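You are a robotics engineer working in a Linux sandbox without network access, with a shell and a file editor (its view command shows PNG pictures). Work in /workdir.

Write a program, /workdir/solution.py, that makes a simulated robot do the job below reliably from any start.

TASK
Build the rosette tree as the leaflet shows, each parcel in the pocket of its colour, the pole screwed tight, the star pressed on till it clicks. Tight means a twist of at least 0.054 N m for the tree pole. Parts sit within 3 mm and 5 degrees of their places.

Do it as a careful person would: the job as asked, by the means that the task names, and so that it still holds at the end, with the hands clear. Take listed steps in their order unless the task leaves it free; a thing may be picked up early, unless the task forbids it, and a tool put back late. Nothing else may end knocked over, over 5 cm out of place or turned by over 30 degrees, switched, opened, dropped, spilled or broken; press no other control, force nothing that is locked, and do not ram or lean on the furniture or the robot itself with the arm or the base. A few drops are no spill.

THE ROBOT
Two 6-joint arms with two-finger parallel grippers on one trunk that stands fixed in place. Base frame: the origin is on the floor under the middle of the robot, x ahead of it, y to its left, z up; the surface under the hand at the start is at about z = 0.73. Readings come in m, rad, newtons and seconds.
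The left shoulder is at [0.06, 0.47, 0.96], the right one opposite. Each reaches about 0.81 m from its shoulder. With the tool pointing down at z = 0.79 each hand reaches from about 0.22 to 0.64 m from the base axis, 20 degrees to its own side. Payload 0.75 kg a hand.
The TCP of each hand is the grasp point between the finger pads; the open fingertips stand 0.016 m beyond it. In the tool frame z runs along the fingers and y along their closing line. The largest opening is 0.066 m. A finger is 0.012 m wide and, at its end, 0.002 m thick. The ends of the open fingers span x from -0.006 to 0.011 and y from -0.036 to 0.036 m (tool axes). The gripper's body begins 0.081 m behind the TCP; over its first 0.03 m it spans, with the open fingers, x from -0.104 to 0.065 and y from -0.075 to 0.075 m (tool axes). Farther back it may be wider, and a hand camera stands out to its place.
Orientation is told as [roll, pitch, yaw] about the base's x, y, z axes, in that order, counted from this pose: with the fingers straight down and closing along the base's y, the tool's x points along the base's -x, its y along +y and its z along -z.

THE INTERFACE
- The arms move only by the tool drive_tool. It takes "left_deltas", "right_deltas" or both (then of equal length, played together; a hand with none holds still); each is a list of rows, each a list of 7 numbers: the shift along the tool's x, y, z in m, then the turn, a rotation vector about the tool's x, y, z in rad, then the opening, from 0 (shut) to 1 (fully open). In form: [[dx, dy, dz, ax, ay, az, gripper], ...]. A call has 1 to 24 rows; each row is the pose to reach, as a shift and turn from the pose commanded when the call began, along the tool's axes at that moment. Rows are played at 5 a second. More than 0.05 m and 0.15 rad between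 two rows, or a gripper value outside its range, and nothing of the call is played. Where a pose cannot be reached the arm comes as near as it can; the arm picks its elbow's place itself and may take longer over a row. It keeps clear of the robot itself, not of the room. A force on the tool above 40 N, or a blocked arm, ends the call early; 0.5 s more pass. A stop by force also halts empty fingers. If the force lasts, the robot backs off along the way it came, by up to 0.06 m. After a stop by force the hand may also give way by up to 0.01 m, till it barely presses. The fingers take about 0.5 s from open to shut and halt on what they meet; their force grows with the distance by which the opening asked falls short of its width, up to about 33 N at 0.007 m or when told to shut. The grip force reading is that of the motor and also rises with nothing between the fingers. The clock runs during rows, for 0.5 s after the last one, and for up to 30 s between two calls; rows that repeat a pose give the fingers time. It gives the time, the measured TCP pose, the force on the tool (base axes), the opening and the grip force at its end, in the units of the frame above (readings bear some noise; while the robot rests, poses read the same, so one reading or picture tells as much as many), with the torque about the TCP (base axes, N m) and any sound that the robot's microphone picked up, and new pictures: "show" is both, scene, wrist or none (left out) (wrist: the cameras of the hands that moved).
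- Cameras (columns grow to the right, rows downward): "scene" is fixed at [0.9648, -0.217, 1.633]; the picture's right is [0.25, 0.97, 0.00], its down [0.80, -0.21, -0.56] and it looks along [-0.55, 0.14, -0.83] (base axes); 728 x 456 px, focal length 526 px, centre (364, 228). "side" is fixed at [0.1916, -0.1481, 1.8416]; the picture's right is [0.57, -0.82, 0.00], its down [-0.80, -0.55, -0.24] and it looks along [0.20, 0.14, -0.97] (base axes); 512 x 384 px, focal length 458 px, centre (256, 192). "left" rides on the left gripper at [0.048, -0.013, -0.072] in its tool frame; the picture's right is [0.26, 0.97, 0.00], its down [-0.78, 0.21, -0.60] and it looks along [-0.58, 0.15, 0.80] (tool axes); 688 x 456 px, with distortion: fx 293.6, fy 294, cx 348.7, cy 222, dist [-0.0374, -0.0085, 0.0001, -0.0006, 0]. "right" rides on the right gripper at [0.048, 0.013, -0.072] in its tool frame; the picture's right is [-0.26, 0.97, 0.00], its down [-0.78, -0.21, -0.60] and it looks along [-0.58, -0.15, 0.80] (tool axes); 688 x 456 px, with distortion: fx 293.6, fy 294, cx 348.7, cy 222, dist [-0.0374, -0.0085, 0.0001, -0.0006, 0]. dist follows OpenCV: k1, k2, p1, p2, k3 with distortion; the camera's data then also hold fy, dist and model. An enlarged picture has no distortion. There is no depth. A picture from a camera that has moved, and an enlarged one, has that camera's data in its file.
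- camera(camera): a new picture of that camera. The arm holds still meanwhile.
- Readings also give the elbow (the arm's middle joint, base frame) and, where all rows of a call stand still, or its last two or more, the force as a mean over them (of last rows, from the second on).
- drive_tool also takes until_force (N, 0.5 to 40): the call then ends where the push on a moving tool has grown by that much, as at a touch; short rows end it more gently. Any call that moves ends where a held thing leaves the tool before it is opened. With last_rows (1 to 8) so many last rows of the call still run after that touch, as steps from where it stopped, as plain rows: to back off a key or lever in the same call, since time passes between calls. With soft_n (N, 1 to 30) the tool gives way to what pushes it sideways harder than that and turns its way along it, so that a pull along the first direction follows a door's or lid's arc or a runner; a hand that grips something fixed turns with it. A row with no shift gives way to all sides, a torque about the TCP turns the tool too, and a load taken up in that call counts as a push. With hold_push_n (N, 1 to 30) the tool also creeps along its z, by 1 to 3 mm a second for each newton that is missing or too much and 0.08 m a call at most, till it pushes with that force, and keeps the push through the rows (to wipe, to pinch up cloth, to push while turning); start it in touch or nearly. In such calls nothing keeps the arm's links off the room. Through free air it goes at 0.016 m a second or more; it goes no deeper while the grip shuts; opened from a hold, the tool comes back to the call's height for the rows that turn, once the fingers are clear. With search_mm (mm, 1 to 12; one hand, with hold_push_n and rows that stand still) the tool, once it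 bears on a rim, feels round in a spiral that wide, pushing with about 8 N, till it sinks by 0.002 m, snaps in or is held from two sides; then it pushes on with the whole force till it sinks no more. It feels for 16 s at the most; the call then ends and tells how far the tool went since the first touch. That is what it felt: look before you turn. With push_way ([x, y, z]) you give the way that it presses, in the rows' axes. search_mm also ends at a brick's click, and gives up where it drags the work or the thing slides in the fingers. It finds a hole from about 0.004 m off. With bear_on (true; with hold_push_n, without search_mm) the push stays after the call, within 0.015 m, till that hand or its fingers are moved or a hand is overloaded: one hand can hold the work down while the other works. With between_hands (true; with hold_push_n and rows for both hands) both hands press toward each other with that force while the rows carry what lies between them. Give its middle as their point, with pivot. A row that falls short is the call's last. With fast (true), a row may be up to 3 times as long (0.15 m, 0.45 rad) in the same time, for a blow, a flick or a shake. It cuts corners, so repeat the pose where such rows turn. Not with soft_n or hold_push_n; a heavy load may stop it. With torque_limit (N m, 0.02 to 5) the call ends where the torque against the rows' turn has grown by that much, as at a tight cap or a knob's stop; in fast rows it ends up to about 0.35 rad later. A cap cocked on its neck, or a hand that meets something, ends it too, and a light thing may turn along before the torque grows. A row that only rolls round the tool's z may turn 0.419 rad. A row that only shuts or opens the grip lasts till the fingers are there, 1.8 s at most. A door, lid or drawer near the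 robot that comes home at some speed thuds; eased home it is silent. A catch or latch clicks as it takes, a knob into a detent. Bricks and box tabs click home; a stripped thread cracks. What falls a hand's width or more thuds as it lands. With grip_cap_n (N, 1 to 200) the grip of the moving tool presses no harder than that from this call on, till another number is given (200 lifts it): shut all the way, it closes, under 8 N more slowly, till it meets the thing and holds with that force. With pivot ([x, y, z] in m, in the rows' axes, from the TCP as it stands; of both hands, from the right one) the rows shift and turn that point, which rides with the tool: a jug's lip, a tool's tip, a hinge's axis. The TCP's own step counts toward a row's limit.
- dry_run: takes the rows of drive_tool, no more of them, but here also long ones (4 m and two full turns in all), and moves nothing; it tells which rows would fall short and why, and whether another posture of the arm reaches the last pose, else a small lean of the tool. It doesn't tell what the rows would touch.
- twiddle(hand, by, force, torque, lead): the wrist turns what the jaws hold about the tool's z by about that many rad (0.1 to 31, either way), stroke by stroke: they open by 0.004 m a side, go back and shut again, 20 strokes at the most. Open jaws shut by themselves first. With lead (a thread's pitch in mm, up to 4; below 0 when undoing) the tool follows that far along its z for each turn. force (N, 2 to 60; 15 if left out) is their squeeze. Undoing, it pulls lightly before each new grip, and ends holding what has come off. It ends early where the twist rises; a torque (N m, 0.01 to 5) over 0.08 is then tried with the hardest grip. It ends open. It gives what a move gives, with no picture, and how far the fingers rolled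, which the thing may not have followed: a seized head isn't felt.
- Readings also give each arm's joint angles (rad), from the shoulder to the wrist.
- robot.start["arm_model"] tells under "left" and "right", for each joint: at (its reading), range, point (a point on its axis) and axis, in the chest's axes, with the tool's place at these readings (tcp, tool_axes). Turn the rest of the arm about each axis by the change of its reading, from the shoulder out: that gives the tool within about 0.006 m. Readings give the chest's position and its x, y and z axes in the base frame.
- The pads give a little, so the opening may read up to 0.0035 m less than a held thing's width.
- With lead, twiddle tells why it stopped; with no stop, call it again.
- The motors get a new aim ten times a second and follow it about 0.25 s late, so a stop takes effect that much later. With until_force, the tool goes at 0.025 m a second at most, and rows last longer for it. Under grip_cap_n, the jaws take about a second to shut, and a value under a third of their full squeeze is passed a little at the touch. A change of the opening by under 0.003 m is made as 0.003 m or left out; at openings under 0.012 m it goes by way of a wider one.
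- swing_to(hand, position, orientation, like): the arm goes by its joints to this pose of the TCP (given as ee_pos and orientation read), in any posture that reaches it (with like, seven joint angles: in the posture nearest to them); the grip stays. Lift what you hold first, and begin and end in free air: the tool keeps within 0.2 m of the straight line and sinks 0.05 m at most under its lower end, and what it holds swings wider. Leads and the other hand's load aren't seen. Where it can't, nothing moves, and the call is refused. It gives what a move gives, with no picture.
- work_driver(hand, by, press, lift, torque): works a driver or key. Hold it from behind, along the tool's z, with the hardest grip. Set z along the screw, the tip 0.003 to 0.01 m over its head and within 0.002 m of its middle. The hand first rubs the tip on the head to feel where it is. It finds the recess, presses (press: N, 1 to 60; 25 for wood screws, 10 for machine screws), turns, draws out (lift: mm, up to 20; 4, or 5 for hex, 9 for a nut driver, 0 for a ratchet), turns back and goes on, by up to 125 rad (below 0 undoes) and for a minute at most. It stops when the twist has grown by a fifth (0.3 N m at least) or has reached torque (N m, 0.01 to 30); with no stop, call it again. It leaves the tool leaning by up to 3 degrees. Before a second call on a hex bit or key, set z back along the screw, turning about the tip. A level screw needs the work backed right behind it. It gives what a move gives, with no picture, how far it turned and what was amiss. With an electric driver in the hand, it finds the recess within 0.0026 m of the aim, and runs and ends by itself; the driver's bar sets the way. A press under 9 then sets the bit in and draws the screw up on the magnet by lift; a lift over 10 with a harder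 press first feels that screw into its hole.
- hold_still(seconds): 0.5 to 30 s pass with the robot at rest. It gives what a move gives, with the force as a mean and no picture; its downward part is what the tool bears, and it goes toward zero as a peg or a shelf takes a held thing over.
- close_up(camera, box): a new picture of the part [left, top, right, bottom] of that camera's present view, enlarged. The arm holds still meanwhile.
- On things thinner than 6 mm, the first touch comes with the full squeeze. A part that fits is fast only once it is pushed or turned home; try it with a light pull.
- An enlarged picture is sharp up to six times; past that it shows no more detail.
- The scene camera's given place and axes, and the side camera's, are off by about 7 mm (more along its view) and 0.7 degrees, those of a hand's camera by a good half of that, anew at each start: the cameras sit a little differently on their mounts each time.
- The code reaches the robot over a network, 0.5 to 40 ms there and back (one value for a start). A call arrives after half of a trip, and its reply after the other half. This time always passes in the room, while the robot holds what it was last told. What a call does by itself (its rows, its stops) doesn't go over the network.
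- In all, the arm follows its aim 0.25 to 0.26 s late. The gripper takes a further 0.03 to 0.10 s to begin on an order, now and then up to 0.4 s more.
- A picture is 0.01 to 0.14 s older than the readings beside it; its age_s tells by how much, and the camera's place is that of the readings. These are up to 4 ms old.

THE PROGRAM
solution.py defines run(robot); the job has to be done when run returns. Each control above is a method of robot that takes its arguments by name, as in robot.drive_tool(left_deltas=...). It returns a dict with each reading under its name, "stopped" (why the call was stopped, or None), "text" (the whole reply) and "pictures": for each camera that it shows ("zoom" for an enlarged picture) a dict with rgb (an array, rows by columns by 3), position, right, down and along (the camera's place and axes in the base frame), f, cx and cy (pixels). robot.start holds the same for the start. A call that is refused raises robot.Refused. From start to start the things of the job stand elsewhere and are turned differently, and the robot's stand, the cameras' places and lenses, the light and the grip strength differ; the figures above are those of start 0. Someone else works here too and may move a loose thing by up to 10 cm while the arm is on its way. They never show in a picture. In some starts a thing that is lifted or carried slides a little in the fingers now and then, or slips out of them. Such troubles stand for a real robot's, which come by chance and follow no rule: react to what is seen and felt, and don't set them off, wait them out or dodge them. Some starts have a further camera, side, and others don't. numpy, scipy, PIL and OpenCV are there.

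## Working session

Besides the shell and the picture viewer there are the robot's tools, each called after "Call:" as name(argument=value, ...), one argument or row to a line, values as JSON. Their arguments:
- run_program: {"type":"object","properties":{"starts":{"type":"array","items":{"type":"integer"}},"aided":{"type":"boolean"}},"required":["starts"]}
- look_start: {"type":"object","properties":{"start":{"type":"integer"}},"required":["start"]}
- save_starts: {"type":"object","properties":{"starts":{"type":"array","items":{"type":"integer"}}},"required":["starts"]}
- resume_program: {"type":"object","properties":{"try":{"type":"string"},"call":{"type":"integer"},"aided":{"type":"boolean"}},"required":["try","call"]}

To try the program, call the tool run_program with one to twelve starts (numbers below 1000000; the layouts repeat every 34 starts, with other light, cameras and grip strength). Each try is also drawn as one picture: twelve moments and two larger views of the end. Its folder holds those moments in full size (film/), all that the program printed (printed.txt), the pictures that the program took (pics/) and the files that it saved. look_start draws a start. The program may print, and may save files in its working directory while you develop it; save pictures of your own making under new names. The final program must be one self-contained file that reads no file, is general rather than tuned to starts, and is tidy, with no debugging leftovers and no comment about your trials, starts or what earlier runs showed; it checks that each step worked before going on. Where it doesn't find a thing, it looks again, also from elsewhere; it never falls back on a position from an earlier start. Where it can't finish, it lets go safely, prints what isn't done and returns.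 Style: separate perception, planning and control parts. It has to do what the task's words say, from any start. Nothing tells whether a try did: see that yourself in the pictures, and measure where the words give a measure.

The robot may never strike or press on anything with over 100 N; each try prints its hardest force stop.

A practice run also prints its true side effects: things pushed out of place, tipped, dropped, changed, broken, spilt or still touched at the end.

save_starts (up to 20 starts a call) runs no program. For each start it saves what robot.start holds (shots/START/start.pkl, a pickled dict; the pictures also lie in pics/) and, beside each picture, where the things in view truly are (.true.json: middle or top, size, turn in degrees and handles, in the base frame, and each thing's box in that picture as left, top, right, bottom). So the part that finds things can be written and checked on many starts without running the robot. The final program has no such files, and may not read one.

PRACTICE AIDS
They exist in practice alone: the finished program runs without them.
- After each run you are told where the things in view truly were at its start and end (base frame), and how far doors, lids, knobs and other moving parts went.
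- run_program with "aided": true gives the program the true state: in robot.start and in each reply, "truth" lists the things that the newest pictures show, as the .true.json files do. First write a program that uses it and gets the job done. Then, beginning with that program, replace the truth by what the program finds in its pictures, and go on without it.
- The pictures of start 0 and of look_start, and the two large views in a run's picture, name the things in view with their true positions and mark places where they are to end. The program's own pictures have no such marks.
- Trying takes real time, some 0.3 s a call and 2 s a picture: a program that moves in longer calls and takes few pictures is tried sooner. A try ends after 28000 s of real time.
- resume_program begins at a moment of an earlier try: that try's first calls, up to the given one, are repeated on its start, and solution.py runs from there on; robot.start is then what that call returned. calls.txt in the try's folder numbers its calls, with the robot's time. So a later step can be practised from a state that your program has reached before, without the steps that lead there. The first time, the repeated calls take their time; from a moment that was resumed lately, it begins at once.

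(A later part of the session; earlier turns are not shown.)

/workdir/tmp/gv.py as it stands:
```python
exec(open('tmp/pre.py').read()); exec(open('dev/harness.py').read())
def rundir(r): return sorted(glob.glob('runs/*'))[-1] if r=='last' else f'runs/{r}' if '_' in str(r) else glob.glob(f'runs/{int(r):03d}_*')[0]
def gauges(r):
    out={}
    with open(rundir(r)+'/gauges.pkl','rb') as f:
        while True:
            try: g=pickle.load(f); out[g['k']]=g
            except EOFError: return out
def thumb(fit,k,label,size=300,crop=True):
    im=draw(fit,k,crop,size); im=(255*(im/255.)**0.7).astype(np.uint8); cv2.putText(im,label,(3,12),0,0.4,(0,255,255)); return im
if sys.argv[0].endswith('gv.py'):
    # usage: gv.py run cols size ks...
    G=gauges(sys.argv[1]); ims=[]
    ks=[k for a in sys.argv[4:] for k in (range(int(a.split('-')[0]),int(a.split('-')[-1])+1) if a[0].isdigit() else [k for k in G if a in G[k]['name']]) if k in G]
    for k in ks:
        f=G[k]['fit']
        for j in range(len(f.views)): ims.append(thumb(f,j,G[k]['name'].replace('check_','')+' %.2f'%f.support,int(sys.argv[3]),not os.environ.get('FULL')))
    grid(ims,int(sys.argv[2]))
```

```bash
cd /workdir; ls runs/048_start6/film | tr '\n' ' '; python3 - <<'E'
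import cv2,glob,numpy as np
print(cv2.imread('runs/048_start6/film.png').shape, [cv2.imread(f).shape for f in sorted(glob.glob('runs/048_start6/film/*'))[-3:]])
E
cat tmp/lg.sh tmp/gm.py; grep -v nudge runs/048_start1/log.txt | sed -n '/#13[0-9] /,/#23[0-9] /p' | cut -c1-140; grep "#15[0-9] \|#14[5-9] " runs/048_start1/calls.log | cut -c1-60,200-420
```

```text
00_0s.png 01_45s.png 02_116s.png 03_188s.png 04_292s.png 05_456s.png 06_708s.png 07_875s.png 08_1080s.png 09_1329s.png 10_1633s.png 11_1939s.png (1000, 1280, 3) [(400, 640, 3), (400, 640, 3), (400, 640, 3)]
#!/bin/bash
# usage: lg.sh run_startS from to [n=include nudges]
awk -v a=$2 -v b=$3 '{n=substr($1,2)+0} /^#/ && n>=a && n<=b' /workdir/runs/$1/log.txt | { [ -n "$4" ] && cat || grep -v nudge; } | sed -E 's/^(#[0-9]+) [0-9]+s +/\1 /; s/check_//; s/ +/ /g' | cut -c1-120
exec(open('tmp/gv.py').read())
# usage: gm.py cols size run:k,k,k ...
ims=[]
for a in sys.argv[3:]:
    r,ks=a.split(':'); G=gauges(r)
    for k in ks.split(','):
        full=k.endswith('f'); k=int(k.rstrip('f')); f=G[k]['fit']
        for j in range(len(f.views)): ims.append(thumb(f,j,r[-2:]+' '+G[k]['name'].replace('check_','')+' %.2f'%f.support,int(sys.argv[2]),not full))
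grid(ims,int(sys.argv[1]))
#134 265s    g7 check_lying blue_parcel n1 sup 0.99 d [-0.2 0.6 0.4] [0.1 -0.0 -0.0]
#134 267s ERRAND red parcel right lean 0.35 cost 4.4 at [564.5 -134.1 750.5] 
#138 273s    g8 check_lying red_parcel n1 sup 1.00 d [0.4 0.4 0.2] [-0.1 -0.0 0.5]
#143 279s    g9 check_lying red_parcel n2 sup 1.00 d [-0.0 0.1 0.3] [-0.0 0.0 -0.1]
#152 293s    grip 0.0252 7.8
#153 296s DELIVER red parcel 5
#155 299s TROUBLE the red parcel is not in the hand
#155 299s RECOVER
#168 330s    g10 check_lying red_parcel n2 sup 0.69 d [3.7 2.5 8.5] [-0.0 0.1 -0.7]
#168 330s TROUBLE the red parcel does not sit in its place
#168 334s ERRAND red parcel right lean 0.35 cost 3.2 at [511.3 -139.4 773.4] 
#176 350s    g11 check_lying red_parcel n1 sup 0.99 d [-0.1 0.1 -0.3] [-0.0 0.0 -0.0]
#181 359s    g12 check_lying red_parcel n2 sup 0.94 d [0.2 -0.1 -0.4] [-0.0 0.0 0.0]
#187 367s    grip 0.0252 8.9
#188 369s DELIVER red parcel 5
#191 372s    g13 check_held red_parcel n1 sup 0.96 d [-0.2 -0.9 -0.4] [0.0 -1.2 0.2]
#194 375s    g14 check_held red_parcel n1 sup 1.00 d [-0.2 -0.1 0.1] [0.1 0.2 -0.0]
#194 377s    g15 check_base BASE n1 sup 0.98 d [0.0 0.2 0.1] [0.0 0.0 0.0]
#210 399s    g16 check_held red_parcel n1 sup 0.83 d [0.2 -0.0 -0.2] [-0.1 -0.3 -0.1]
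#215 404s    g17 check_lying red_parcel n1 sup 0.99 d [-1.0 -0.9 0.6] [-0.1 0.5 -0.4]
#215 405s ERRAND blue parcel right lean 0.35 cost 0.3 at [269.4 -232.0 751.2] 
#219 411s    g18 check_lying blue_parcel n1 sup 0.97 d [-0.9 -0.3 0.0] [0.0 -0.1 -0.7]
#224 431s    g19 check_lying blue_parcel n2 sup 0.56 d [-0.0 -0.1 0.1] [0.0 -0.1 -0.0]
#224 431s TROUBLE the blue parcel is not where it was seen
#224 431s RECOVER
#322 505s SURVEY missing: []
#322 514s ERRAND blue parcel right lean 0.35 cost 0.2 at [347.2 -169.1 750.9] 
#327 525s    g20 check_lying blue_parcel n1 sup 0.95 d [-1.4 -0.6 -0.0] [0.0 0.0 -0.4]
#332 531s    g21 check_lying blue_parcel n2 sup 0.97 d [0.1 -0.0 0.2] [-0.1 0.0 0.1]
#342 540s    grip 0.0252 8.1
#343 542s DELIVER blue parcel 5
#346 546s    g22 check_held blue_parcel n1 sup 0.86 d [0.6 -0.6 0.1] [0.1 0.3 0.1]
#349 549s    g23 check_held blue_parcel n1 sup 0.96 d [0.2 -0.4 -0.8] [-0.0 -0.3 -0.0]
#349 555s    g24 check_base BASE n1 sup 0.76 d [-0.2 -0.3 -0.3] [0.0 0.0 -0.1]
#359 565s    g25 check_held blue_parcel n1 sup 0.85 d [0.5 -0.0 0.3] [-0.1 -0.1 -0.1]
#364 572s    g26 check_lying blue_parcel n1 sup 0.90 d [-0.6 -0.2 0.7] [-0.1 0.1 -0.0]
#364 573s ERRAND red parcel right lean 0.35 cost 7.7 at [559.9 -65.2 750.6] 
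#368 579s    g27 check_lying red_parcel n1 sup 0.99 d [-1.0 1.2 0.3] [0.0 -0.1 0.3]
#373 587s    g28 check_lying red_parcel n2 sup 0.98 d [0.0 0.1 -0.3] [-0.0 -0.1 -0.2]
#381 596s    grip 0.0252 7.6
#382 597s DELIVER red parcel 5
#386 601s    g29 check_held red_parcel n1 sup 0.88 d [0.8 -0.0 -0.7] [0.3 0.1 0.2]
#389 603s    g30 check_held red_parcel n1 sup 0.94 d [-0.0 -0.3 0.2] [-0.3 0.2 0.0]
#389 606s    g31 check_base BASE n1 sup 0.90 d [-1.2 -0.2 0.3] [-0.2 -0.0 -0.1]
#403 622s    g32 check_held red_parcel n1 sup 0.90 d [0.1 -0.1 0.2] [0.3 -0.1 0.1]
#408 628s    g33 check_lying red_parcel n1 sup 0.99 d [-0.2 -0.8 0.8] [-0.3 -0.1 -0.0]
#408 628s ERRAND wooden pole right lean 1.4 cost 0.0 at [556.9 -205.6 755.2] 
#413 635s    g34 check_lying wooden_pole n1 sup 0.96 d [2.0 1.3 2.3] [0.3 -1.0 0.2]
#418 641s    g35 check_lying wooden_pole n2 sup 0.97 d [-1.2 -0.5 -0.9] [-0.1 -0.3 17.1]
#424 648s    grip 0.0067 24.3
#425 650s DELIVER wooden pole 10
#429 654s    g36 check_held wooden_pole n1 sup 0.82 d [1.2 -1.0 5.4] [-0.0 -0.0 0.0]
#439 668s    g37 bearings BASE n1 sup 0.92 d [1.3 -0.1 0.2] [-0.3 -0.1 0.2]
#439 671s    g38 bearings BASE n1 sup 0.94 d [1.2 -1.3 0.8] [0.0 0.2 -0.0]
#439 672s    g39 check_hanging_pole POLE_FOOT n2 sup 0.89 d [-3.1 -3.8 -5.1] [-0.3 0.1 -0.0]
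#439 672s    adopt shift [2.9 3.3 5.2]
#439 672s    FOOT [-3.3 -2.0 6.9]
#458 710s    g40 bearings BASE n1 sup 0.73 d [-1.8 -2.9 1.0] [0.1 0.2 -0.0]
#458 713s    g41 bearings BASE n1 sup 0.88 d [-1.8 -4.0 1.0] [-0.0 0.1 -0.0]
#458 714s    g42 check_hanging_pole POLE_FOOT n2 sup 0.90 d [0.2 -0.2 -0.6] [0.0 0.2 -0.0]
#458 714s    adopt shift [-0.6 0.2 0.6]
#458 714s    FOOT [0.2 -0.1 -3.9]
#462 748s    g43 bearings BASE n1 sup 0.92 d [-1.0 -3.7 1.0] [-0.0 0.1 -0.0]
#462 748s    GAP 2.60
#468 757s    grip 0.0064 18.2
#472 778s    g44 bearings BASE n1 sup 0.94 d [-0.5 -3.9 1.0] [0.0 0.1 0.2]
#472 778s    GAP 2.30
#477 787s    grip 0.0067 17.4
#481 813s    g45 bearings BASE n1 sup 0.91 d [-0.6 -4.0 1.1] [-0.0 0.1 0.5]
#481 813s    GAP 1.90
#486 821s    grip 0.0064 25.3
#490 843s    g46 bearings BASE n1 sup 0.91 d [-0.6 -4.0 1.1] [-0.0 0.1 0.4]
#490 843s    GAP 2.10
#496 852s    grip 0.007 16.6
#500 876s    g47 bearings BASE n1 sup 0.92 d [-0.8 -4.2 1.1] [-0.0 0.1 0.2]
#500 876s    GAP 1.80
#507 886s    grip 0.0067 25.6
#511 908s    g48 bearings BASE n1 sup 0.92 d [-0.6 -4.1 1.0] [-0.0 0.2 0.3]
#511 908s    GAP 1.50
#516 917s    grip 0.0067 17.6
#520 940s    g49 bearings BASE n1 sup 0.92 d [-0.6 -4.0 1.1] [-0.0 0.1 0.3]
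#520 940s    GAP 1.20
#526 948s    grip 0.0064 33.2
#530 970s    g50 bearings BASE n1 sup 0.90 d [-0.9 -4.1 1.1] [-0.0 0.0 -0.2]
#530 970s    GAP 1.00
#536 978s    grip 0.0067 33.1
#540 1000s    g51 bearings BASE n1 sup 0.89 d [-1.4 -4.0 1.1] [-0.0 0.1 -0.0]
#540 1000s    GAP 0.90
#545 1008s    grip 0.0064 33.0
#549 1024s    g52 bearings BASE n1 sup 0.93 d [-0.6 -4.0 1.0] [-0.0 0.2 0.3]
#549 1024s    GAP 0.60
#554 1031s    grip 0.0067 33.5
#558 1056s    g53 bearings BASE n1 sup 0.90 d [-1.3 -4.1 1.0] [-0.0 0.1 -0.3]
#558 1056s    GAP 0.40
#566 1065s    grip 0.0064 32.9
#570 1089s    g54 bearings BASE n1 sup 0.93 d [-0.9 -4.0 1.0] [-0.0 0.1 -0.0]
#570 1089s    GAP -0.20
#579 1102s    grip 0.0067 33.2
#583 1123s    g55 bearings BASE n1 sup 0.88 d [-1.4 -4.4 1.0] [-0.0 0.1 -0.2]
#583 1123s    GAP -0.20
#588 1131s    grip 0.0064 32.7
#592 1155s    g56 bearings BASE n1 sup 0.90 d [-1.3 -4.3 1.0] [-0.0 0.1 -0.5]
#592 1155s    GAP -0.20
#597 1163s    grip 0.0064 32.9
#601 1189s    g57 bearings BASE n1 sup 0.88 d [-1.2 -4.3 1.0] [-0.0 0.1 -0.6]
#601 1189s    GAP -0.20
#606 1197s    grip 0.0064 32.8
#608 1206s resisted
#611 1215s    g58 bearings BASE n1 sup 0.86 d [-1.2 -4.5 1.0] [-0.0 0.1 -0.7]
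#611 1215s    GAP -0.20
#616 1222s    grip 0.0061 33.2
#618 1232s resisted
#621 1240s    g59 bearings BASE n1 sup 0.86 d [-1.2 -4.4 1.0] [-0.0 0.1 -0.7]
#621 1240s    GAP -0.20
#622 1242s ERRAND brown trunk right lean 0.92 cost 1.1 at [574.2 20.3 763.2] 
#630 1249s    g60 check_lying brown_trunk n1 sup 0.77 d [-0.1 1.0 0.1] [-0.1 -0.1 -2.7]
#635 1265s    g61 check_lying brown_trunk n2 sup 0.70 d [-0.1 -0.0 0.4] [-0.0 -0.1 0.3]
#641 1274s    grip 0.0249 12.4
#642 1275s DELIVER brown trunk 5
#646 1279s    g62 check_held brown_trunk n1 sup 0.80 d [0.2 -1.4 -1.1] [-2.0 3.8 0.0]
#658 1299s    g63 bearings POLE_TOP n1 sup 0.70 d [-0.6 -2.9 -0.3] [0.0 -0.0 -0.0]
#658 1300s    g64 bearings POLE_TOP n1 sup 0.89 d [-0.3 -2.6 0.4] [0.0 -0.0 0.0]
#658 1302s    g65 gauge_from_aside brown_trunk n2 sup 0.63 d [-2.5 2.2 0.8] [0.9 -4.2 0.5]
#658 1302s    adopt shift [1.6 -2.5 -1.0]
#671 1316s    g66 gauge_from_aside brown_trunk n1 sup 0.92 d [-0.2 -2.5 0.4] [-0.6 0.4 -0.2]
#671 1316s    ENTRY depth 3.9 off 0.5 tilt 0 slip [-0.2 -0.1 0.7]
#676 1326s    g67 gauge_from_aside brown_trunk n1 sup 0.90 d [-0.2 -2.0 -0.2] [-0.6 0.4 0.4]
#676 1326s    ENTRY depth 10.1 off 0.5 tilt 1 slip [-0.1 0.0 0.0]
#682 1345s    g68 check_lying brown_trunk n1 sup 0.80 d [-1.7 0.4 0.6] [0.3 -0.3 0.3]
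#682 1345s ERRAND giant green rosette left lean 1.05 cost 0.9 at [520.0 230.3 745.9] 
#689 1353s    g69 check_lying giant_green_rosette n1 sup 0.64 d [-0.8 0.8 0.5] [-0.0 -0.1 -1.7]
#694 1357s    g70 check_lying giant_green_rosette n2 sup 0.66 d [0.7 0.1 -0.3] [-0.0 -0.1 -4.1]
#700 1364s    grip 0.0194 1.5
#701 1366s DELIVER giant green rosette 5
#707 1374s    g71 check_held giant_green_rosette n1 sup 0.93 d [0.9 0.4 0.1] [0.0 0.0 0.0]
#718 1395s    g72 bearings POLE_TOP n1 sup 0.94 d [-2.8 -1.3 -1.1] [-0.1 -0.0 0.0]
#718 1395s    g73 bearings POLE_TOP n1 sup 0.86 d [0.9 -2.0 -0.2] [0.1 0.1 -0.0]
#718 1400s    g74 gauge_from_aside giant_green_rosette n2 sup 0.92 d [-0.4 3.9 0.3] [0.1 -0.2 0.1]
#718 1400s    adopt shift [0.4 -3.9 -0.3]
#730 1414s    g75 gauge_from_aside giant_green_rosette n1 sup 0.67 d [-0.7 -0.9 0.1] [-0.1 0.2 -0.0]
#730 1414s    ENTRY depth 0.7 off 1.4 tilt 0 slip [0.2 -0.5 -0.0]
#737 1430s    g76 gauge_from_aside giant_green_rosette n1 sup 0.75 d [-0.2 -0.1 0.3] [-2.6 -0.7 -0.0]
#737 1430s    ENTRY depth 1.4 off 0.5 tilt 3 slip [0.1 -0.2 0.2]
#742 1441s    g77 gauge_from_aside giant_green_rosette n1 sup 0.61 d [-0.6 -0.2 0.0] [-1.4 -0.5 0.0]
#742 1441s    ENTRY depth 4.5 off 0.2 tilt 2 slip [0.0 -0.1 -0.0]
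#745 1454s    g78 gauge_from_aside giant_green_rosette n1 sup 0.63 d [-0.1 0.3 -0.5] [-3.3 1.1 -0.1]
#745 1454s    ENTRY depth 8.6 off 0.4 tilt 4 slip [-0.1 0.1 -0.5]
#750 1474s    g79 gauge_from_aside giant_green_rosette n1 sup 0.62 d [-0.8 -0.1 0.3] [-2.8 1.3 -0.1]
#750 1474s    ENTRY depth 10.3 off 0.5 tilt 3 slip [-0.0 0.1 0.2]
#754 1491s    g80 gauge_from_aside giant_green_rosette n1 sup 0.60 d [-0.9 -0.1 0.4] [-2.0 -0.5 -0.0]
#754 1491s    ENTRY depth 13.0 off 0.4 tilt 2 slip [-0.0 0.1 0.3]
#760 1506s    g81 check_lying giant_green_rosette n1 sup 0.77 d [-1.1 1.1 1.4] [-0.7 -0.1 -0.8]
#760 1507s ERRAND red bead right lean 0.92 cost 0.2 at [282.1 -117.9 744.3] 
#767 1516s    g82 check_lying red_bead n1 sup 0.93 d [-1.0 0.3 -0.0] [0.0 0.0 1.9]
#772 1521s    g83 check_lying red_bead n2 sup 0.92 d [-0.1 0.3 -0.2] [0.1 0.0 1.0]
#781 1529s    grip 0.0206 15.7
#782 1531s DELIVER red bead 5
#787 1537s    g84 check_held red_bead n1 sup 0.89 d [0.1 -1.0 0.8] [-0.3 0.2 0.0]
#798 1557s    g85 bearings POLE_TOP n1 sup 0.83 d [-0.6 -3.0 -1.0] [-0.1 0.1 -0.0]
#798 1558s    g86 bearings POLE_TOP n1 sup 0.89 d [-0.2 -2.9 0.6] [0.1 0.0 0.0]
#798 1559s    g87 gauge_from_aside red_bead n2 sup 0.79 d [2.2 2.9 0.0] [-0.1 0.0 -0.0]
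#798 1559s    adopt shift [-2.2 -2.9 -0.0]
#817 1582s    g88 gauge_from_aside red_bead n1 sup 0.80 d [0.6 -0.1 0.1] [-1.6 4.3 0.1]
#817 1582s    ENTRY depth 2.7 off 1.9 tilt 4 slip [0.3 -0.0 0.1]
#830 1611s    g89 gauge_from_aside red_bead n1 sup 0.83 d [0.5 -1.0 0.2] [-2.6 8.4 0.1]
#830 1611s    ENTRY depth 11.0 off 0.6 tilt 9 slip [0.1 -0.1 0.3]
#836 1635s    g90 check_lying red_bead n1 sup 0.63 d [-0.1 0.6 0.4] [0.1 -0.3 -0.2]
#836 1636s ERRAND huge cream rosette right lean 0.92 cost 0.2 at [499.8 -453.4 745.8] 
#843 1644s    g91 check_lying huge_cream_rosette n1 sup 0.35 d [0.4 -0.8 -0.2] [-0.3 -0.4 -7.0]
#843 1644s TROUBLE the huge cream rosette is not where it was seen
#843 1644s RECOVER
#943 1721s SURVEY missing: []
#943 1726s ERRAND huge cream rosette right lean 0.92 cost 0.1 at [498.7 -454.6 745.9] 
#948 1737s    g92 check_lying huge_cream_rosette n1 sup 0.36 d [1.7 -0.1 -0.5] [0.1 -0.2 -4.8]
#948 1737s TROUBLE the huge cream rosette is not where it was seen
#948 1737s RECOVER
#1033 1803s SURVEY missing: []
#1033 1808s ERRAND huge cream rosette right lean 0.92 cost 0.2 at [499.3 -454.2 746.4] 
#1038 1819s    g93 check_lying huge_cream_rosette n1 sup 0.37 d [1.8 -0.5 -0.9] [0.5 -0.1 4.3]
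#1038 1819s TROUBLE the huge cream rosette is not where it was seen
#1038 1819s RECOVER
#1118 1880s SURVEY missing: []
#1118 1885s ERRAND huge cream rosette right lean 0.92 cost 0.2 at [500.1 -454.5 745.6] 
#1123 1895s    g94 check_lying huge_cream_rosette n1 sup 0.38 d [1.0 -0.0 -0.3] [0.5 -0.1 3.6]
#1123 1895s TROUBLE the huge cream rosette is not where it was seen
#1123 1895s RECOVER
#1223 1975s SURVEY missing: []
#1223 1980s ERRAND huge cream rosette right lean 0.92 cost 0.1 at [500.0 -454.9 745.8] 
#1228 1990s    g95 check_lying huge_cream_rosette n1 sup 0.37 d [1.5 -0.6 -1.1] [0.5 0.1 5.4]
#1228 1990s TROUBLE the huge cream rosette is not where it was seen
#1228 1990s RECOVER
#1328 2065s SURVEY missing: []
#1328 2071s ERRAND huge cream rosette right lean 0.92 cost 0.2 at [499.2 -454.6 746.9] 
#1333 2081s    g96 check_lying huge_cream_rosette n1 sup 0.38 d [1.8 0.2 -1.4] [0.3 0.1 1.6]
#1333 2081s TROUBLE the huge cream rosette is not where it was seen
#1333 2081s RECOVER
#1427 2150s SURVEY missing: []
#1427 2158s ERRAND huge cream rosette right lean 0.92 cost 0.1 at [500.2 -455.0 745.1] 
#1432 2171s    g97 check_lying huge_cream_rosette n1 sup 0.41 d [0.4 0.3 0.1] [0.1 -0.1 -6.4]
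#1437 2180s    g98 check_lying huge_cream_rosette n2 sup 0.51 d [-0.1 0.0 0.7] [0.6 0.1 6.7]
#1443 2188s    grip 0.0209 1.3
#1444 2189s DELIVER huge cream rosette 5
#1450 2197s    g99 check_held huge_cream_rosette n1 sup 0.55 d [0.2 -1.4 0.5] [-0.0 0.0 0.0]
#1462 2219s    g100 bearings POLE_TOP n1 sup 0.84 d [-0.2 -2.9 -0.8] [0.1 0.0 -0.0]
#1462 2219s    g101 bearings POLE_TOP n1 sup 0.91 d [-0.2 -4.0 0.4] [0.1 0.0 0.0]
#1462 2220s    g102 gauge_from_aside huge_cream_rosette n2 sup 0.66 d [1.3 3.5 0.2] [0.1 -1.2 0.0]
#1462 2220s    adopt shift [-1.4 -3.5 -0.2]
#1474 2234s    g103 gauge_from_aside huge_cream_rosette n1 sup 0.79 d [-0.0 -2.1 0.5] [1.4 -0.0 0.0]
#1474 2234s    ENTRY depth -1.1 off 0.2 tilt 2 slip [0.1 -0.1 0.8]
#1478 2238s    g104 gauge_from_aside huge_cream_rosette n1 sup 0.68 d [-0.3 -1.8 -0.1] [2.3 -0.5 0.2]
#1478 2238s    ENTRY depth 1.2 off 0.5 tilt 2 slip [-0.2 -0.0 0.2]
#1483 2251s    g105 gauge_from_aside huge_cream_rosette n1 sup 0.59 d [-0.5 -1.7 -0.2] [2.6 -0.8 0.2]
#1483 2251s    ENTRY depth 3.7 off 0.8 tilt 3 slip [-0.3 0.0 0.0]
#1486 2267s    g106 gauge_from_aside huge_cream_rosette n1 sup 0.61 d [-0.2 -0.5 -0.1] [2.5 0.6 0.0]
#1486 2267s    ENTRY depth 6.3 off 0.4 tilt 3 slip [-0.2 0.0 -0.1]
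#1490 2286s    g107 gauge_from_aside huge_cream_rosette n1 sup 0.60 d [-0.1 -0.4 -0.2] [0.7 -0.2 0.0]
#1490 2286s    ENTRY depth 7.9 off 0.1 tilt 1 slip [-0.1 0.0 -0.1]
#1493 2297s    g108 gauge_from_aside huge_cream_rosette n1 sup 0.60 d [0.0 -0.3 -0.2] [-0.4 1.3 0.0]
#1493 2297s    ENTRY depth 9.4 off 0.2 tilt 1 slip [-0.1 0.0 -0.2]
#1497 2309s    g109 gauge_from_aside huge_cream_rosette n1 sup 0.53 d [-0.0 -0.7 0.3] [-0.4 1.3 0.0]
#1497 2309s    ENTRY depth 11.2 off 0.6 tilt 1 slip [-0.1 -0.0 0.3]
#1503 2327s    g110 check_lying huge_cream_rosette n1 sup 0.67 d [0.4 0.3 -0.1] [0.1 -0.7 0.4]
#1503 2328s ERRAND red bead right lean 0.78 cost 0.2 at [377.8 117.1 742.9] 
#1510 2335s    g111 check_lying red_bead n1 sup 0.77 d [-1.0 -0.2 0.7] [0.0 -0.0 -4.2]
#1515 2341s    g112 check_lying red_bead n2 sup 0.75 d [0.1 -0.1 -0.1] [0.0 -0.1 0.7]
#1521 2350s    grip 0.0197 15.9
#1522 2352s DELIVER red bead 5
#1527 2360s    g113 check_held red_bead n1 sup 0.94 d [0.6 -0.3 -0.7] [0.5 -0.2 0.1]
#1538 2378s    g114 bearings POLE_TOP n1 sup 0.91 d [-0.2 -3.6 0.4] [0.1 0.0 0.0]
#1538 2378s    g115 bearings POLE_TOP n1 sup 0.85 d [-1.3 -2.6 -0.2] [0.0 0.2 0.0]
#1538 2379s    g116 gauge_from_aside red_bead n2 sup 0.94 d [1.7 3.2 0.1] [-0.6 0.3 -0.0]
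#1538 2379s    adopt shift [-1.7 -3.2 -0.1]
#1553 2401s    g117 gauge_from_aside red_bead n1 sup 0.97 d [1.3 -0.1 0.4] [0.2 -0.5 0.0]
#1553 2401s    ENTRY depth 6.0 off 0.8 tilt 0 slip [0.1 0.1 0.6]
#1559 2412s    g118 check_lying red_bead n1 sup 0.80 d [0.2 -0.5 0.4] [0.4 -0.2 -0.0]
#1559 2412s ERRAND large green rosette right lean 0.92 cost 0.1 at [442.8 -263.2 745.0] 
#1566 2420s    g119 check_lying large_green_rosette n1 sup 0.66 d [-0.8 -0.1 0.6] [0.0 -0.1 3.1]
#1571 2424s    g120 check_lying large_green_rosette n2 sup 0.63 d [0.3 0.0 -0.2] [0.0 -0.1 0.8]
#1577 2434s    grip 0.0212 0.9
#1578 2436s DELIVER large green rosette 5
#1584 2444s    g121 check_held large_green_rosette n1 sup 0.76 d [0.2 -1.5 0.4] [-0.0 0.0 -0.0]
#1594 2461s    g122 bearings POLE_TOP n1 sup 0.86 d [0.0 -3.1 -0.9] [-0.1 0.1 -0.0]
#1594 2461s    g123 bearings POLE_TOP n1 sup 0.90 d [-0.3 -3.3 0.5] [0.1 0.0 0.0]
#1594 2466s    g124 gauge_from_aside large_green_rosette n2 sup 0.64 d [1.8 -1.3 0.3] [0.6 0.1 -0.0]
#1594 2466s    adopt shift [-1.8 1.3 -0.3]
#1607 2493s    g125 gauge_from_aside large_green_rosette n1 sup 0.73 d [-0.3 2.2 -0.1] [1.0 -1.1 0.0]
#1607 2493s    ENTRY depth 1.8 off 1.4 tilt 1 slip [-0.3 0.1 -0.4]
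#1611 2507s    g126 gauge_from_aside large_green_rosette n1 sup 0.68 d [0.1 2.1 0.3] [0.8 -0.3 0.0]
#1611 2507s    ENTRY depth 1.7 off 0.7 tilt 1 slip [-0.1 0.0 -0.0]
#1616 2523s    g127 gauge_from_aside large_green_rosette n1 sup 0.58 d [0.4 -0.0 0.0] [-0.1 0.6 -0.1]
#1616 2523s    ENTRY depth 1.6 off 2.0 tilt 0 slip [0.4 -0.0 0.0]
#1620 2535s    g128 gauge_from_aside large_green_rosette n1 sup 0.66 d [-0.1 0.8 0.1] [0.9 0.4 -0.0]
#1620 2535s    ENTRY depth 1.7 off 0.8 tilt 1 slip [-0.2 0.0 0.0]
#1628 2560s    g129 gauge_from_aside large_green_rosette n1 sup 0.66 d [0.6 -0.0 -0.9] [0.8 2.0 -0.0]
#1628 2560s    ENTRY depth 2.7 off 1.5 tilt 2 slip [0.5 0.1 -0.9]
#1634 2588s    g130 gauge_from_aside large_green_rosette n1 sup 0.63 d [0.5 -0.1 0.5] [0.5 1.6 0.0]
#1634 2588s    ENTRY depth 2.5 off 1.1 tilt 1 slip [0.4 -0.1 0.5]
#1640 2617s    g131 gauge_from_aside large_green_rosette n1 sup 0.61 d [0.2 0.1 0.8] [-1.0 4.3 -0.1]
#1640 2617s    ENTRY depth 1.3 off 0.6 tilt 4 slip [-0.1 -0.1 0.8]
#1645 2634s    g132 gauge_from_aside large_green_rosette n1 sup 0.61 d [0.2 0.2 -0.1] [-1.1 4.6 -0.1]
#1645 2634s    ENTRY depth 1.5 off 1.3 tilt 4 slip [-0.2 0.0 -0.1]
#1650 2644s    g133 gauge_from_aside large_green_rosette n1 sup 0.66 d [0.3 -0.0 -0.1] [-1.2 4.4 -0.1]
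#1650 2644s    ENTRY depth 1.6 off 0.8 tilt 4 slip [-0.0 0.0 -0.1]
#1655 2659s    g134 gauge_from_aside large_green_rosette n1 sup 0.65 d [0.3 0.1 0.3] [-1.5 5.1 -0.1]
#1655 2659s    ENTRY depth 1.7 off 1.0 tilt 5 slip [-0.1 -0.0 0.3]
#1661 2677s    g135 gauge_from_aside large_green_rosette n1 sup 0.63 d [0.2 -0.0 -0.9] [0.4 2.5 -0.0]
#1661 2677s    ENTRY depth 2.4 off 1.3 tilt 2 slip [0.0 0.1 -0.9]
#1667 2698s    g136 gauge_from_aside large_green_rosette n1 sup 0.66 d [1.1 0.1 0.9] [-3.1 11.3 -0.2]
#1667 2698s    ENTRY depth 2.1 off 1.9 tilt 11 slip [0.4 -0.2 0.8]
#1668 2707s TROUBLE the large green rosette does not go onto the pole
#1668 2707s RECOVER
#1669 2708s DELIVER large green rosette 4
#1674 2713s    g137 check_held large_green_rosette n1 sup 0.47 d [-0.0 0.3 2.5] [-0.0 0.0 0.0]
#1684 2729s    g138 bearings POLE_TOP n1 sup 0.82 d [-0.3 -3.0 -0.9] [-0.0 0.0 -0.0]
#1684 2730s    g139 bearings POLE_TOP n1 sup 0.86 d [-0.4 -3.2 0.4] [0.1 0.0 0.0]
#1684 2736s    g140 gauge_from_aside large_green_rosette n2 sup 0.84 d [2.8 3.7 -1.3] [-3.1 11.5 0.0]
#1684 2736s    adopt shift [-1.3 -3.3 1.2]
#1684 2736s TROUBLE the large green rosette has tipped in the hand
#1684 2736s RECOVER
#1684 2736s DELIVER large green rosette 3
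#1689 2746s    g141 check_held large_green_rosette n1 sup 0.81 d [0.3 0.4 -1.4] [-0.0 0.0 -0.0]
#1701 2768s    g142 bearings POLE_TOP n1 sup 0.88 d [-0.0 -3.5 -0.4] [-0.1 0.1 -0.0]
#1701 2768s    g143 bearings POLE_TOP n1 sup 0.88 d [-0.1 -3.2 0.2] [0.1 -0.0 0.0]
#1701 2770s    g144 gauge_from_aside large_green_rosette n2 sup 0.68 d [2.1 2.6 -0.1] [0.3 1.9 0.2]
#1701 2770s    adopt shift [-1.9 -2.6 0.1]
#1712 2784s    g145 gauge_from_aside large_green_rosette n1 sup 0.54 d [-0.3 -0.4 0.4] [-0.1 -0.3 -0.0]
#1712 2784s    ENTRY depth -0.2 off 0.2 tilt 1 slip [-0.2 -0.1 0.4]
#1715 2790s    g146 gauge_from_aside large_green_rosette n1 sup 0.25 d [2.1 -1.9 1.4] [17.3 31.8 0.1]
#1715 2790s TROUBLE the large green rosette does not sit well in the hand
#1715 2790s RECOVER
#1716 2793s DELIVER large green rosette 2
#1721 2798s    g147 check_held large_green_rosette n1 sup 0.88 d [0.0 0.0 -1.0] [0.0 -0.0 -0.0]
#1722 2801s TROUBLE the left arm finds no place to look from
#1722 2801s RECOVER
#1722 2801s DELIVER large green rosette 1
#1725 2804s    g148 check_held large_green_rosette n1 sup 0.88 d [0.1 0.1 0.2] [0.0 0.0 -0.0]
#1726 2806s TROUBLE the left arm finds no place to look from
#1726 2806s Traceback (most recent call last):
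  File "solution.py", line 2601, in run
    else: _run(robot)
          ~~~~^^^^^^^
  File "solution.py", line 2466, in run
    trouble = builder.build()
  File "solution.py", line 2446, in build
    self.step()
    ~~~~~~~~~^^
  File "solution.py", line 2573, in _step
    try: _build(b)
         ~~~~~~^^^
  File "solution.py", line 2422, in step
    self.deliver(self.holder)
    ~~~~~~~~~~~~^^^^^^^^^^^^^
  File "solution.py", line 2536, in g
    r=f(s,*a,**k)
  File "solution.py", line 2367, in deliver
    {"parcel": self.seat_parcel, "pole": self.seat_pole}.get(part.kind, self.thread)(arm, run)
    ~~~~~~~~~~~~~~~~~~~~~~~~~~~~~~~~~~~~~~~~~~~~~~~~~~~~~~~~~~~~~~~~~~~~~~~~~~~~~~~~^^^^^^^^^^
  File "solution.py", line 2301, in thread
    top, look = self.watch_entry(arm, run)
                ~~~~~~~~~~~~~~~~^^^^^^^^^^
  File "solution.py", line 2259, in watch_entry
    stops = self.post_watcher(run, tools, [(POLE_TOP, top), (part.solid, held)], [(part.solid, held)])
  File "solution.py", line 2110, in post_watcher
    stops = vantages(watcher, room, tools, None, targets, [*self.scene.others(self.scene.pole), *run.arm.hand, *screens])
  File "solution.py", line 1705, in vantages
    raise Trouble(f"the {arm.side} arm finds no place to look from")
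          ~~~~~~~^^^^^^^^^^^^^^^^^^^^^^^^^^^^^^^^^^^^^^^^^^^^^^^^^^^
  File "solution.py", line 2586, in _trouble
    if DEV.troubles>=MAXT and type(s).__name__!='Resisted': raise KeyboardInterrupt
                                                            ^^^^^^^^^^^^^^^^^^^^^^^
KeyboardInterrupt

#1726 2806s END rss 300
#145 drive_tool {'right_deltas': 2} | t: 161.3 ; right joint
#146 drive_tool {'right_deltas': 2} | t: 162.2 ; right joint
#147 drive_tool {'right_deltas': 2} | t: 163.1 ; right joint
#148 drive_tool {'right_deltas': 2} | t: 164.0 ; right joint
#149 drive_tool {'right_deltas': 2} | t: 164.9 ; right joint
#150 drive_tool {'right_deltas': 1} | t: 165.7 ; right joint
#151 drive_tool {'right_deltas': 2} | t: 167.3 ; right joint
#152 drive_tool {'right_deltas': 7, 'grip_cap_n': 8} | t: 16
#153 drive_tool {'right_deltas': 5} | t: 171.3 ; right joint
#154 swing_to {'hand': 'right', 'position': [0.5145617784943697247722411893 | t: 173.4 ; stopped (right hand): the held thing left the tool; the commanded pose is now the measured one
#155 swing_to {'hand': 'right', 'position': [0.5139693568398.69673633580023 | t: 174.1
#156 swing_to {'hand': 'right', 'position': [0.5132558636331[0.696690551235 | t: 175.0
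#157 swing_to {'hand': 'right', 'position': [0.4432790121865[0.227661919599 | t: 176.5
#158 swing_to {'hand': 'right', 'position': [0.2464537288501-0.240663735247 | t: 177.9
#159 drive_tool {'left_deltas': 3} | t: 179.1 ; left joints 
```

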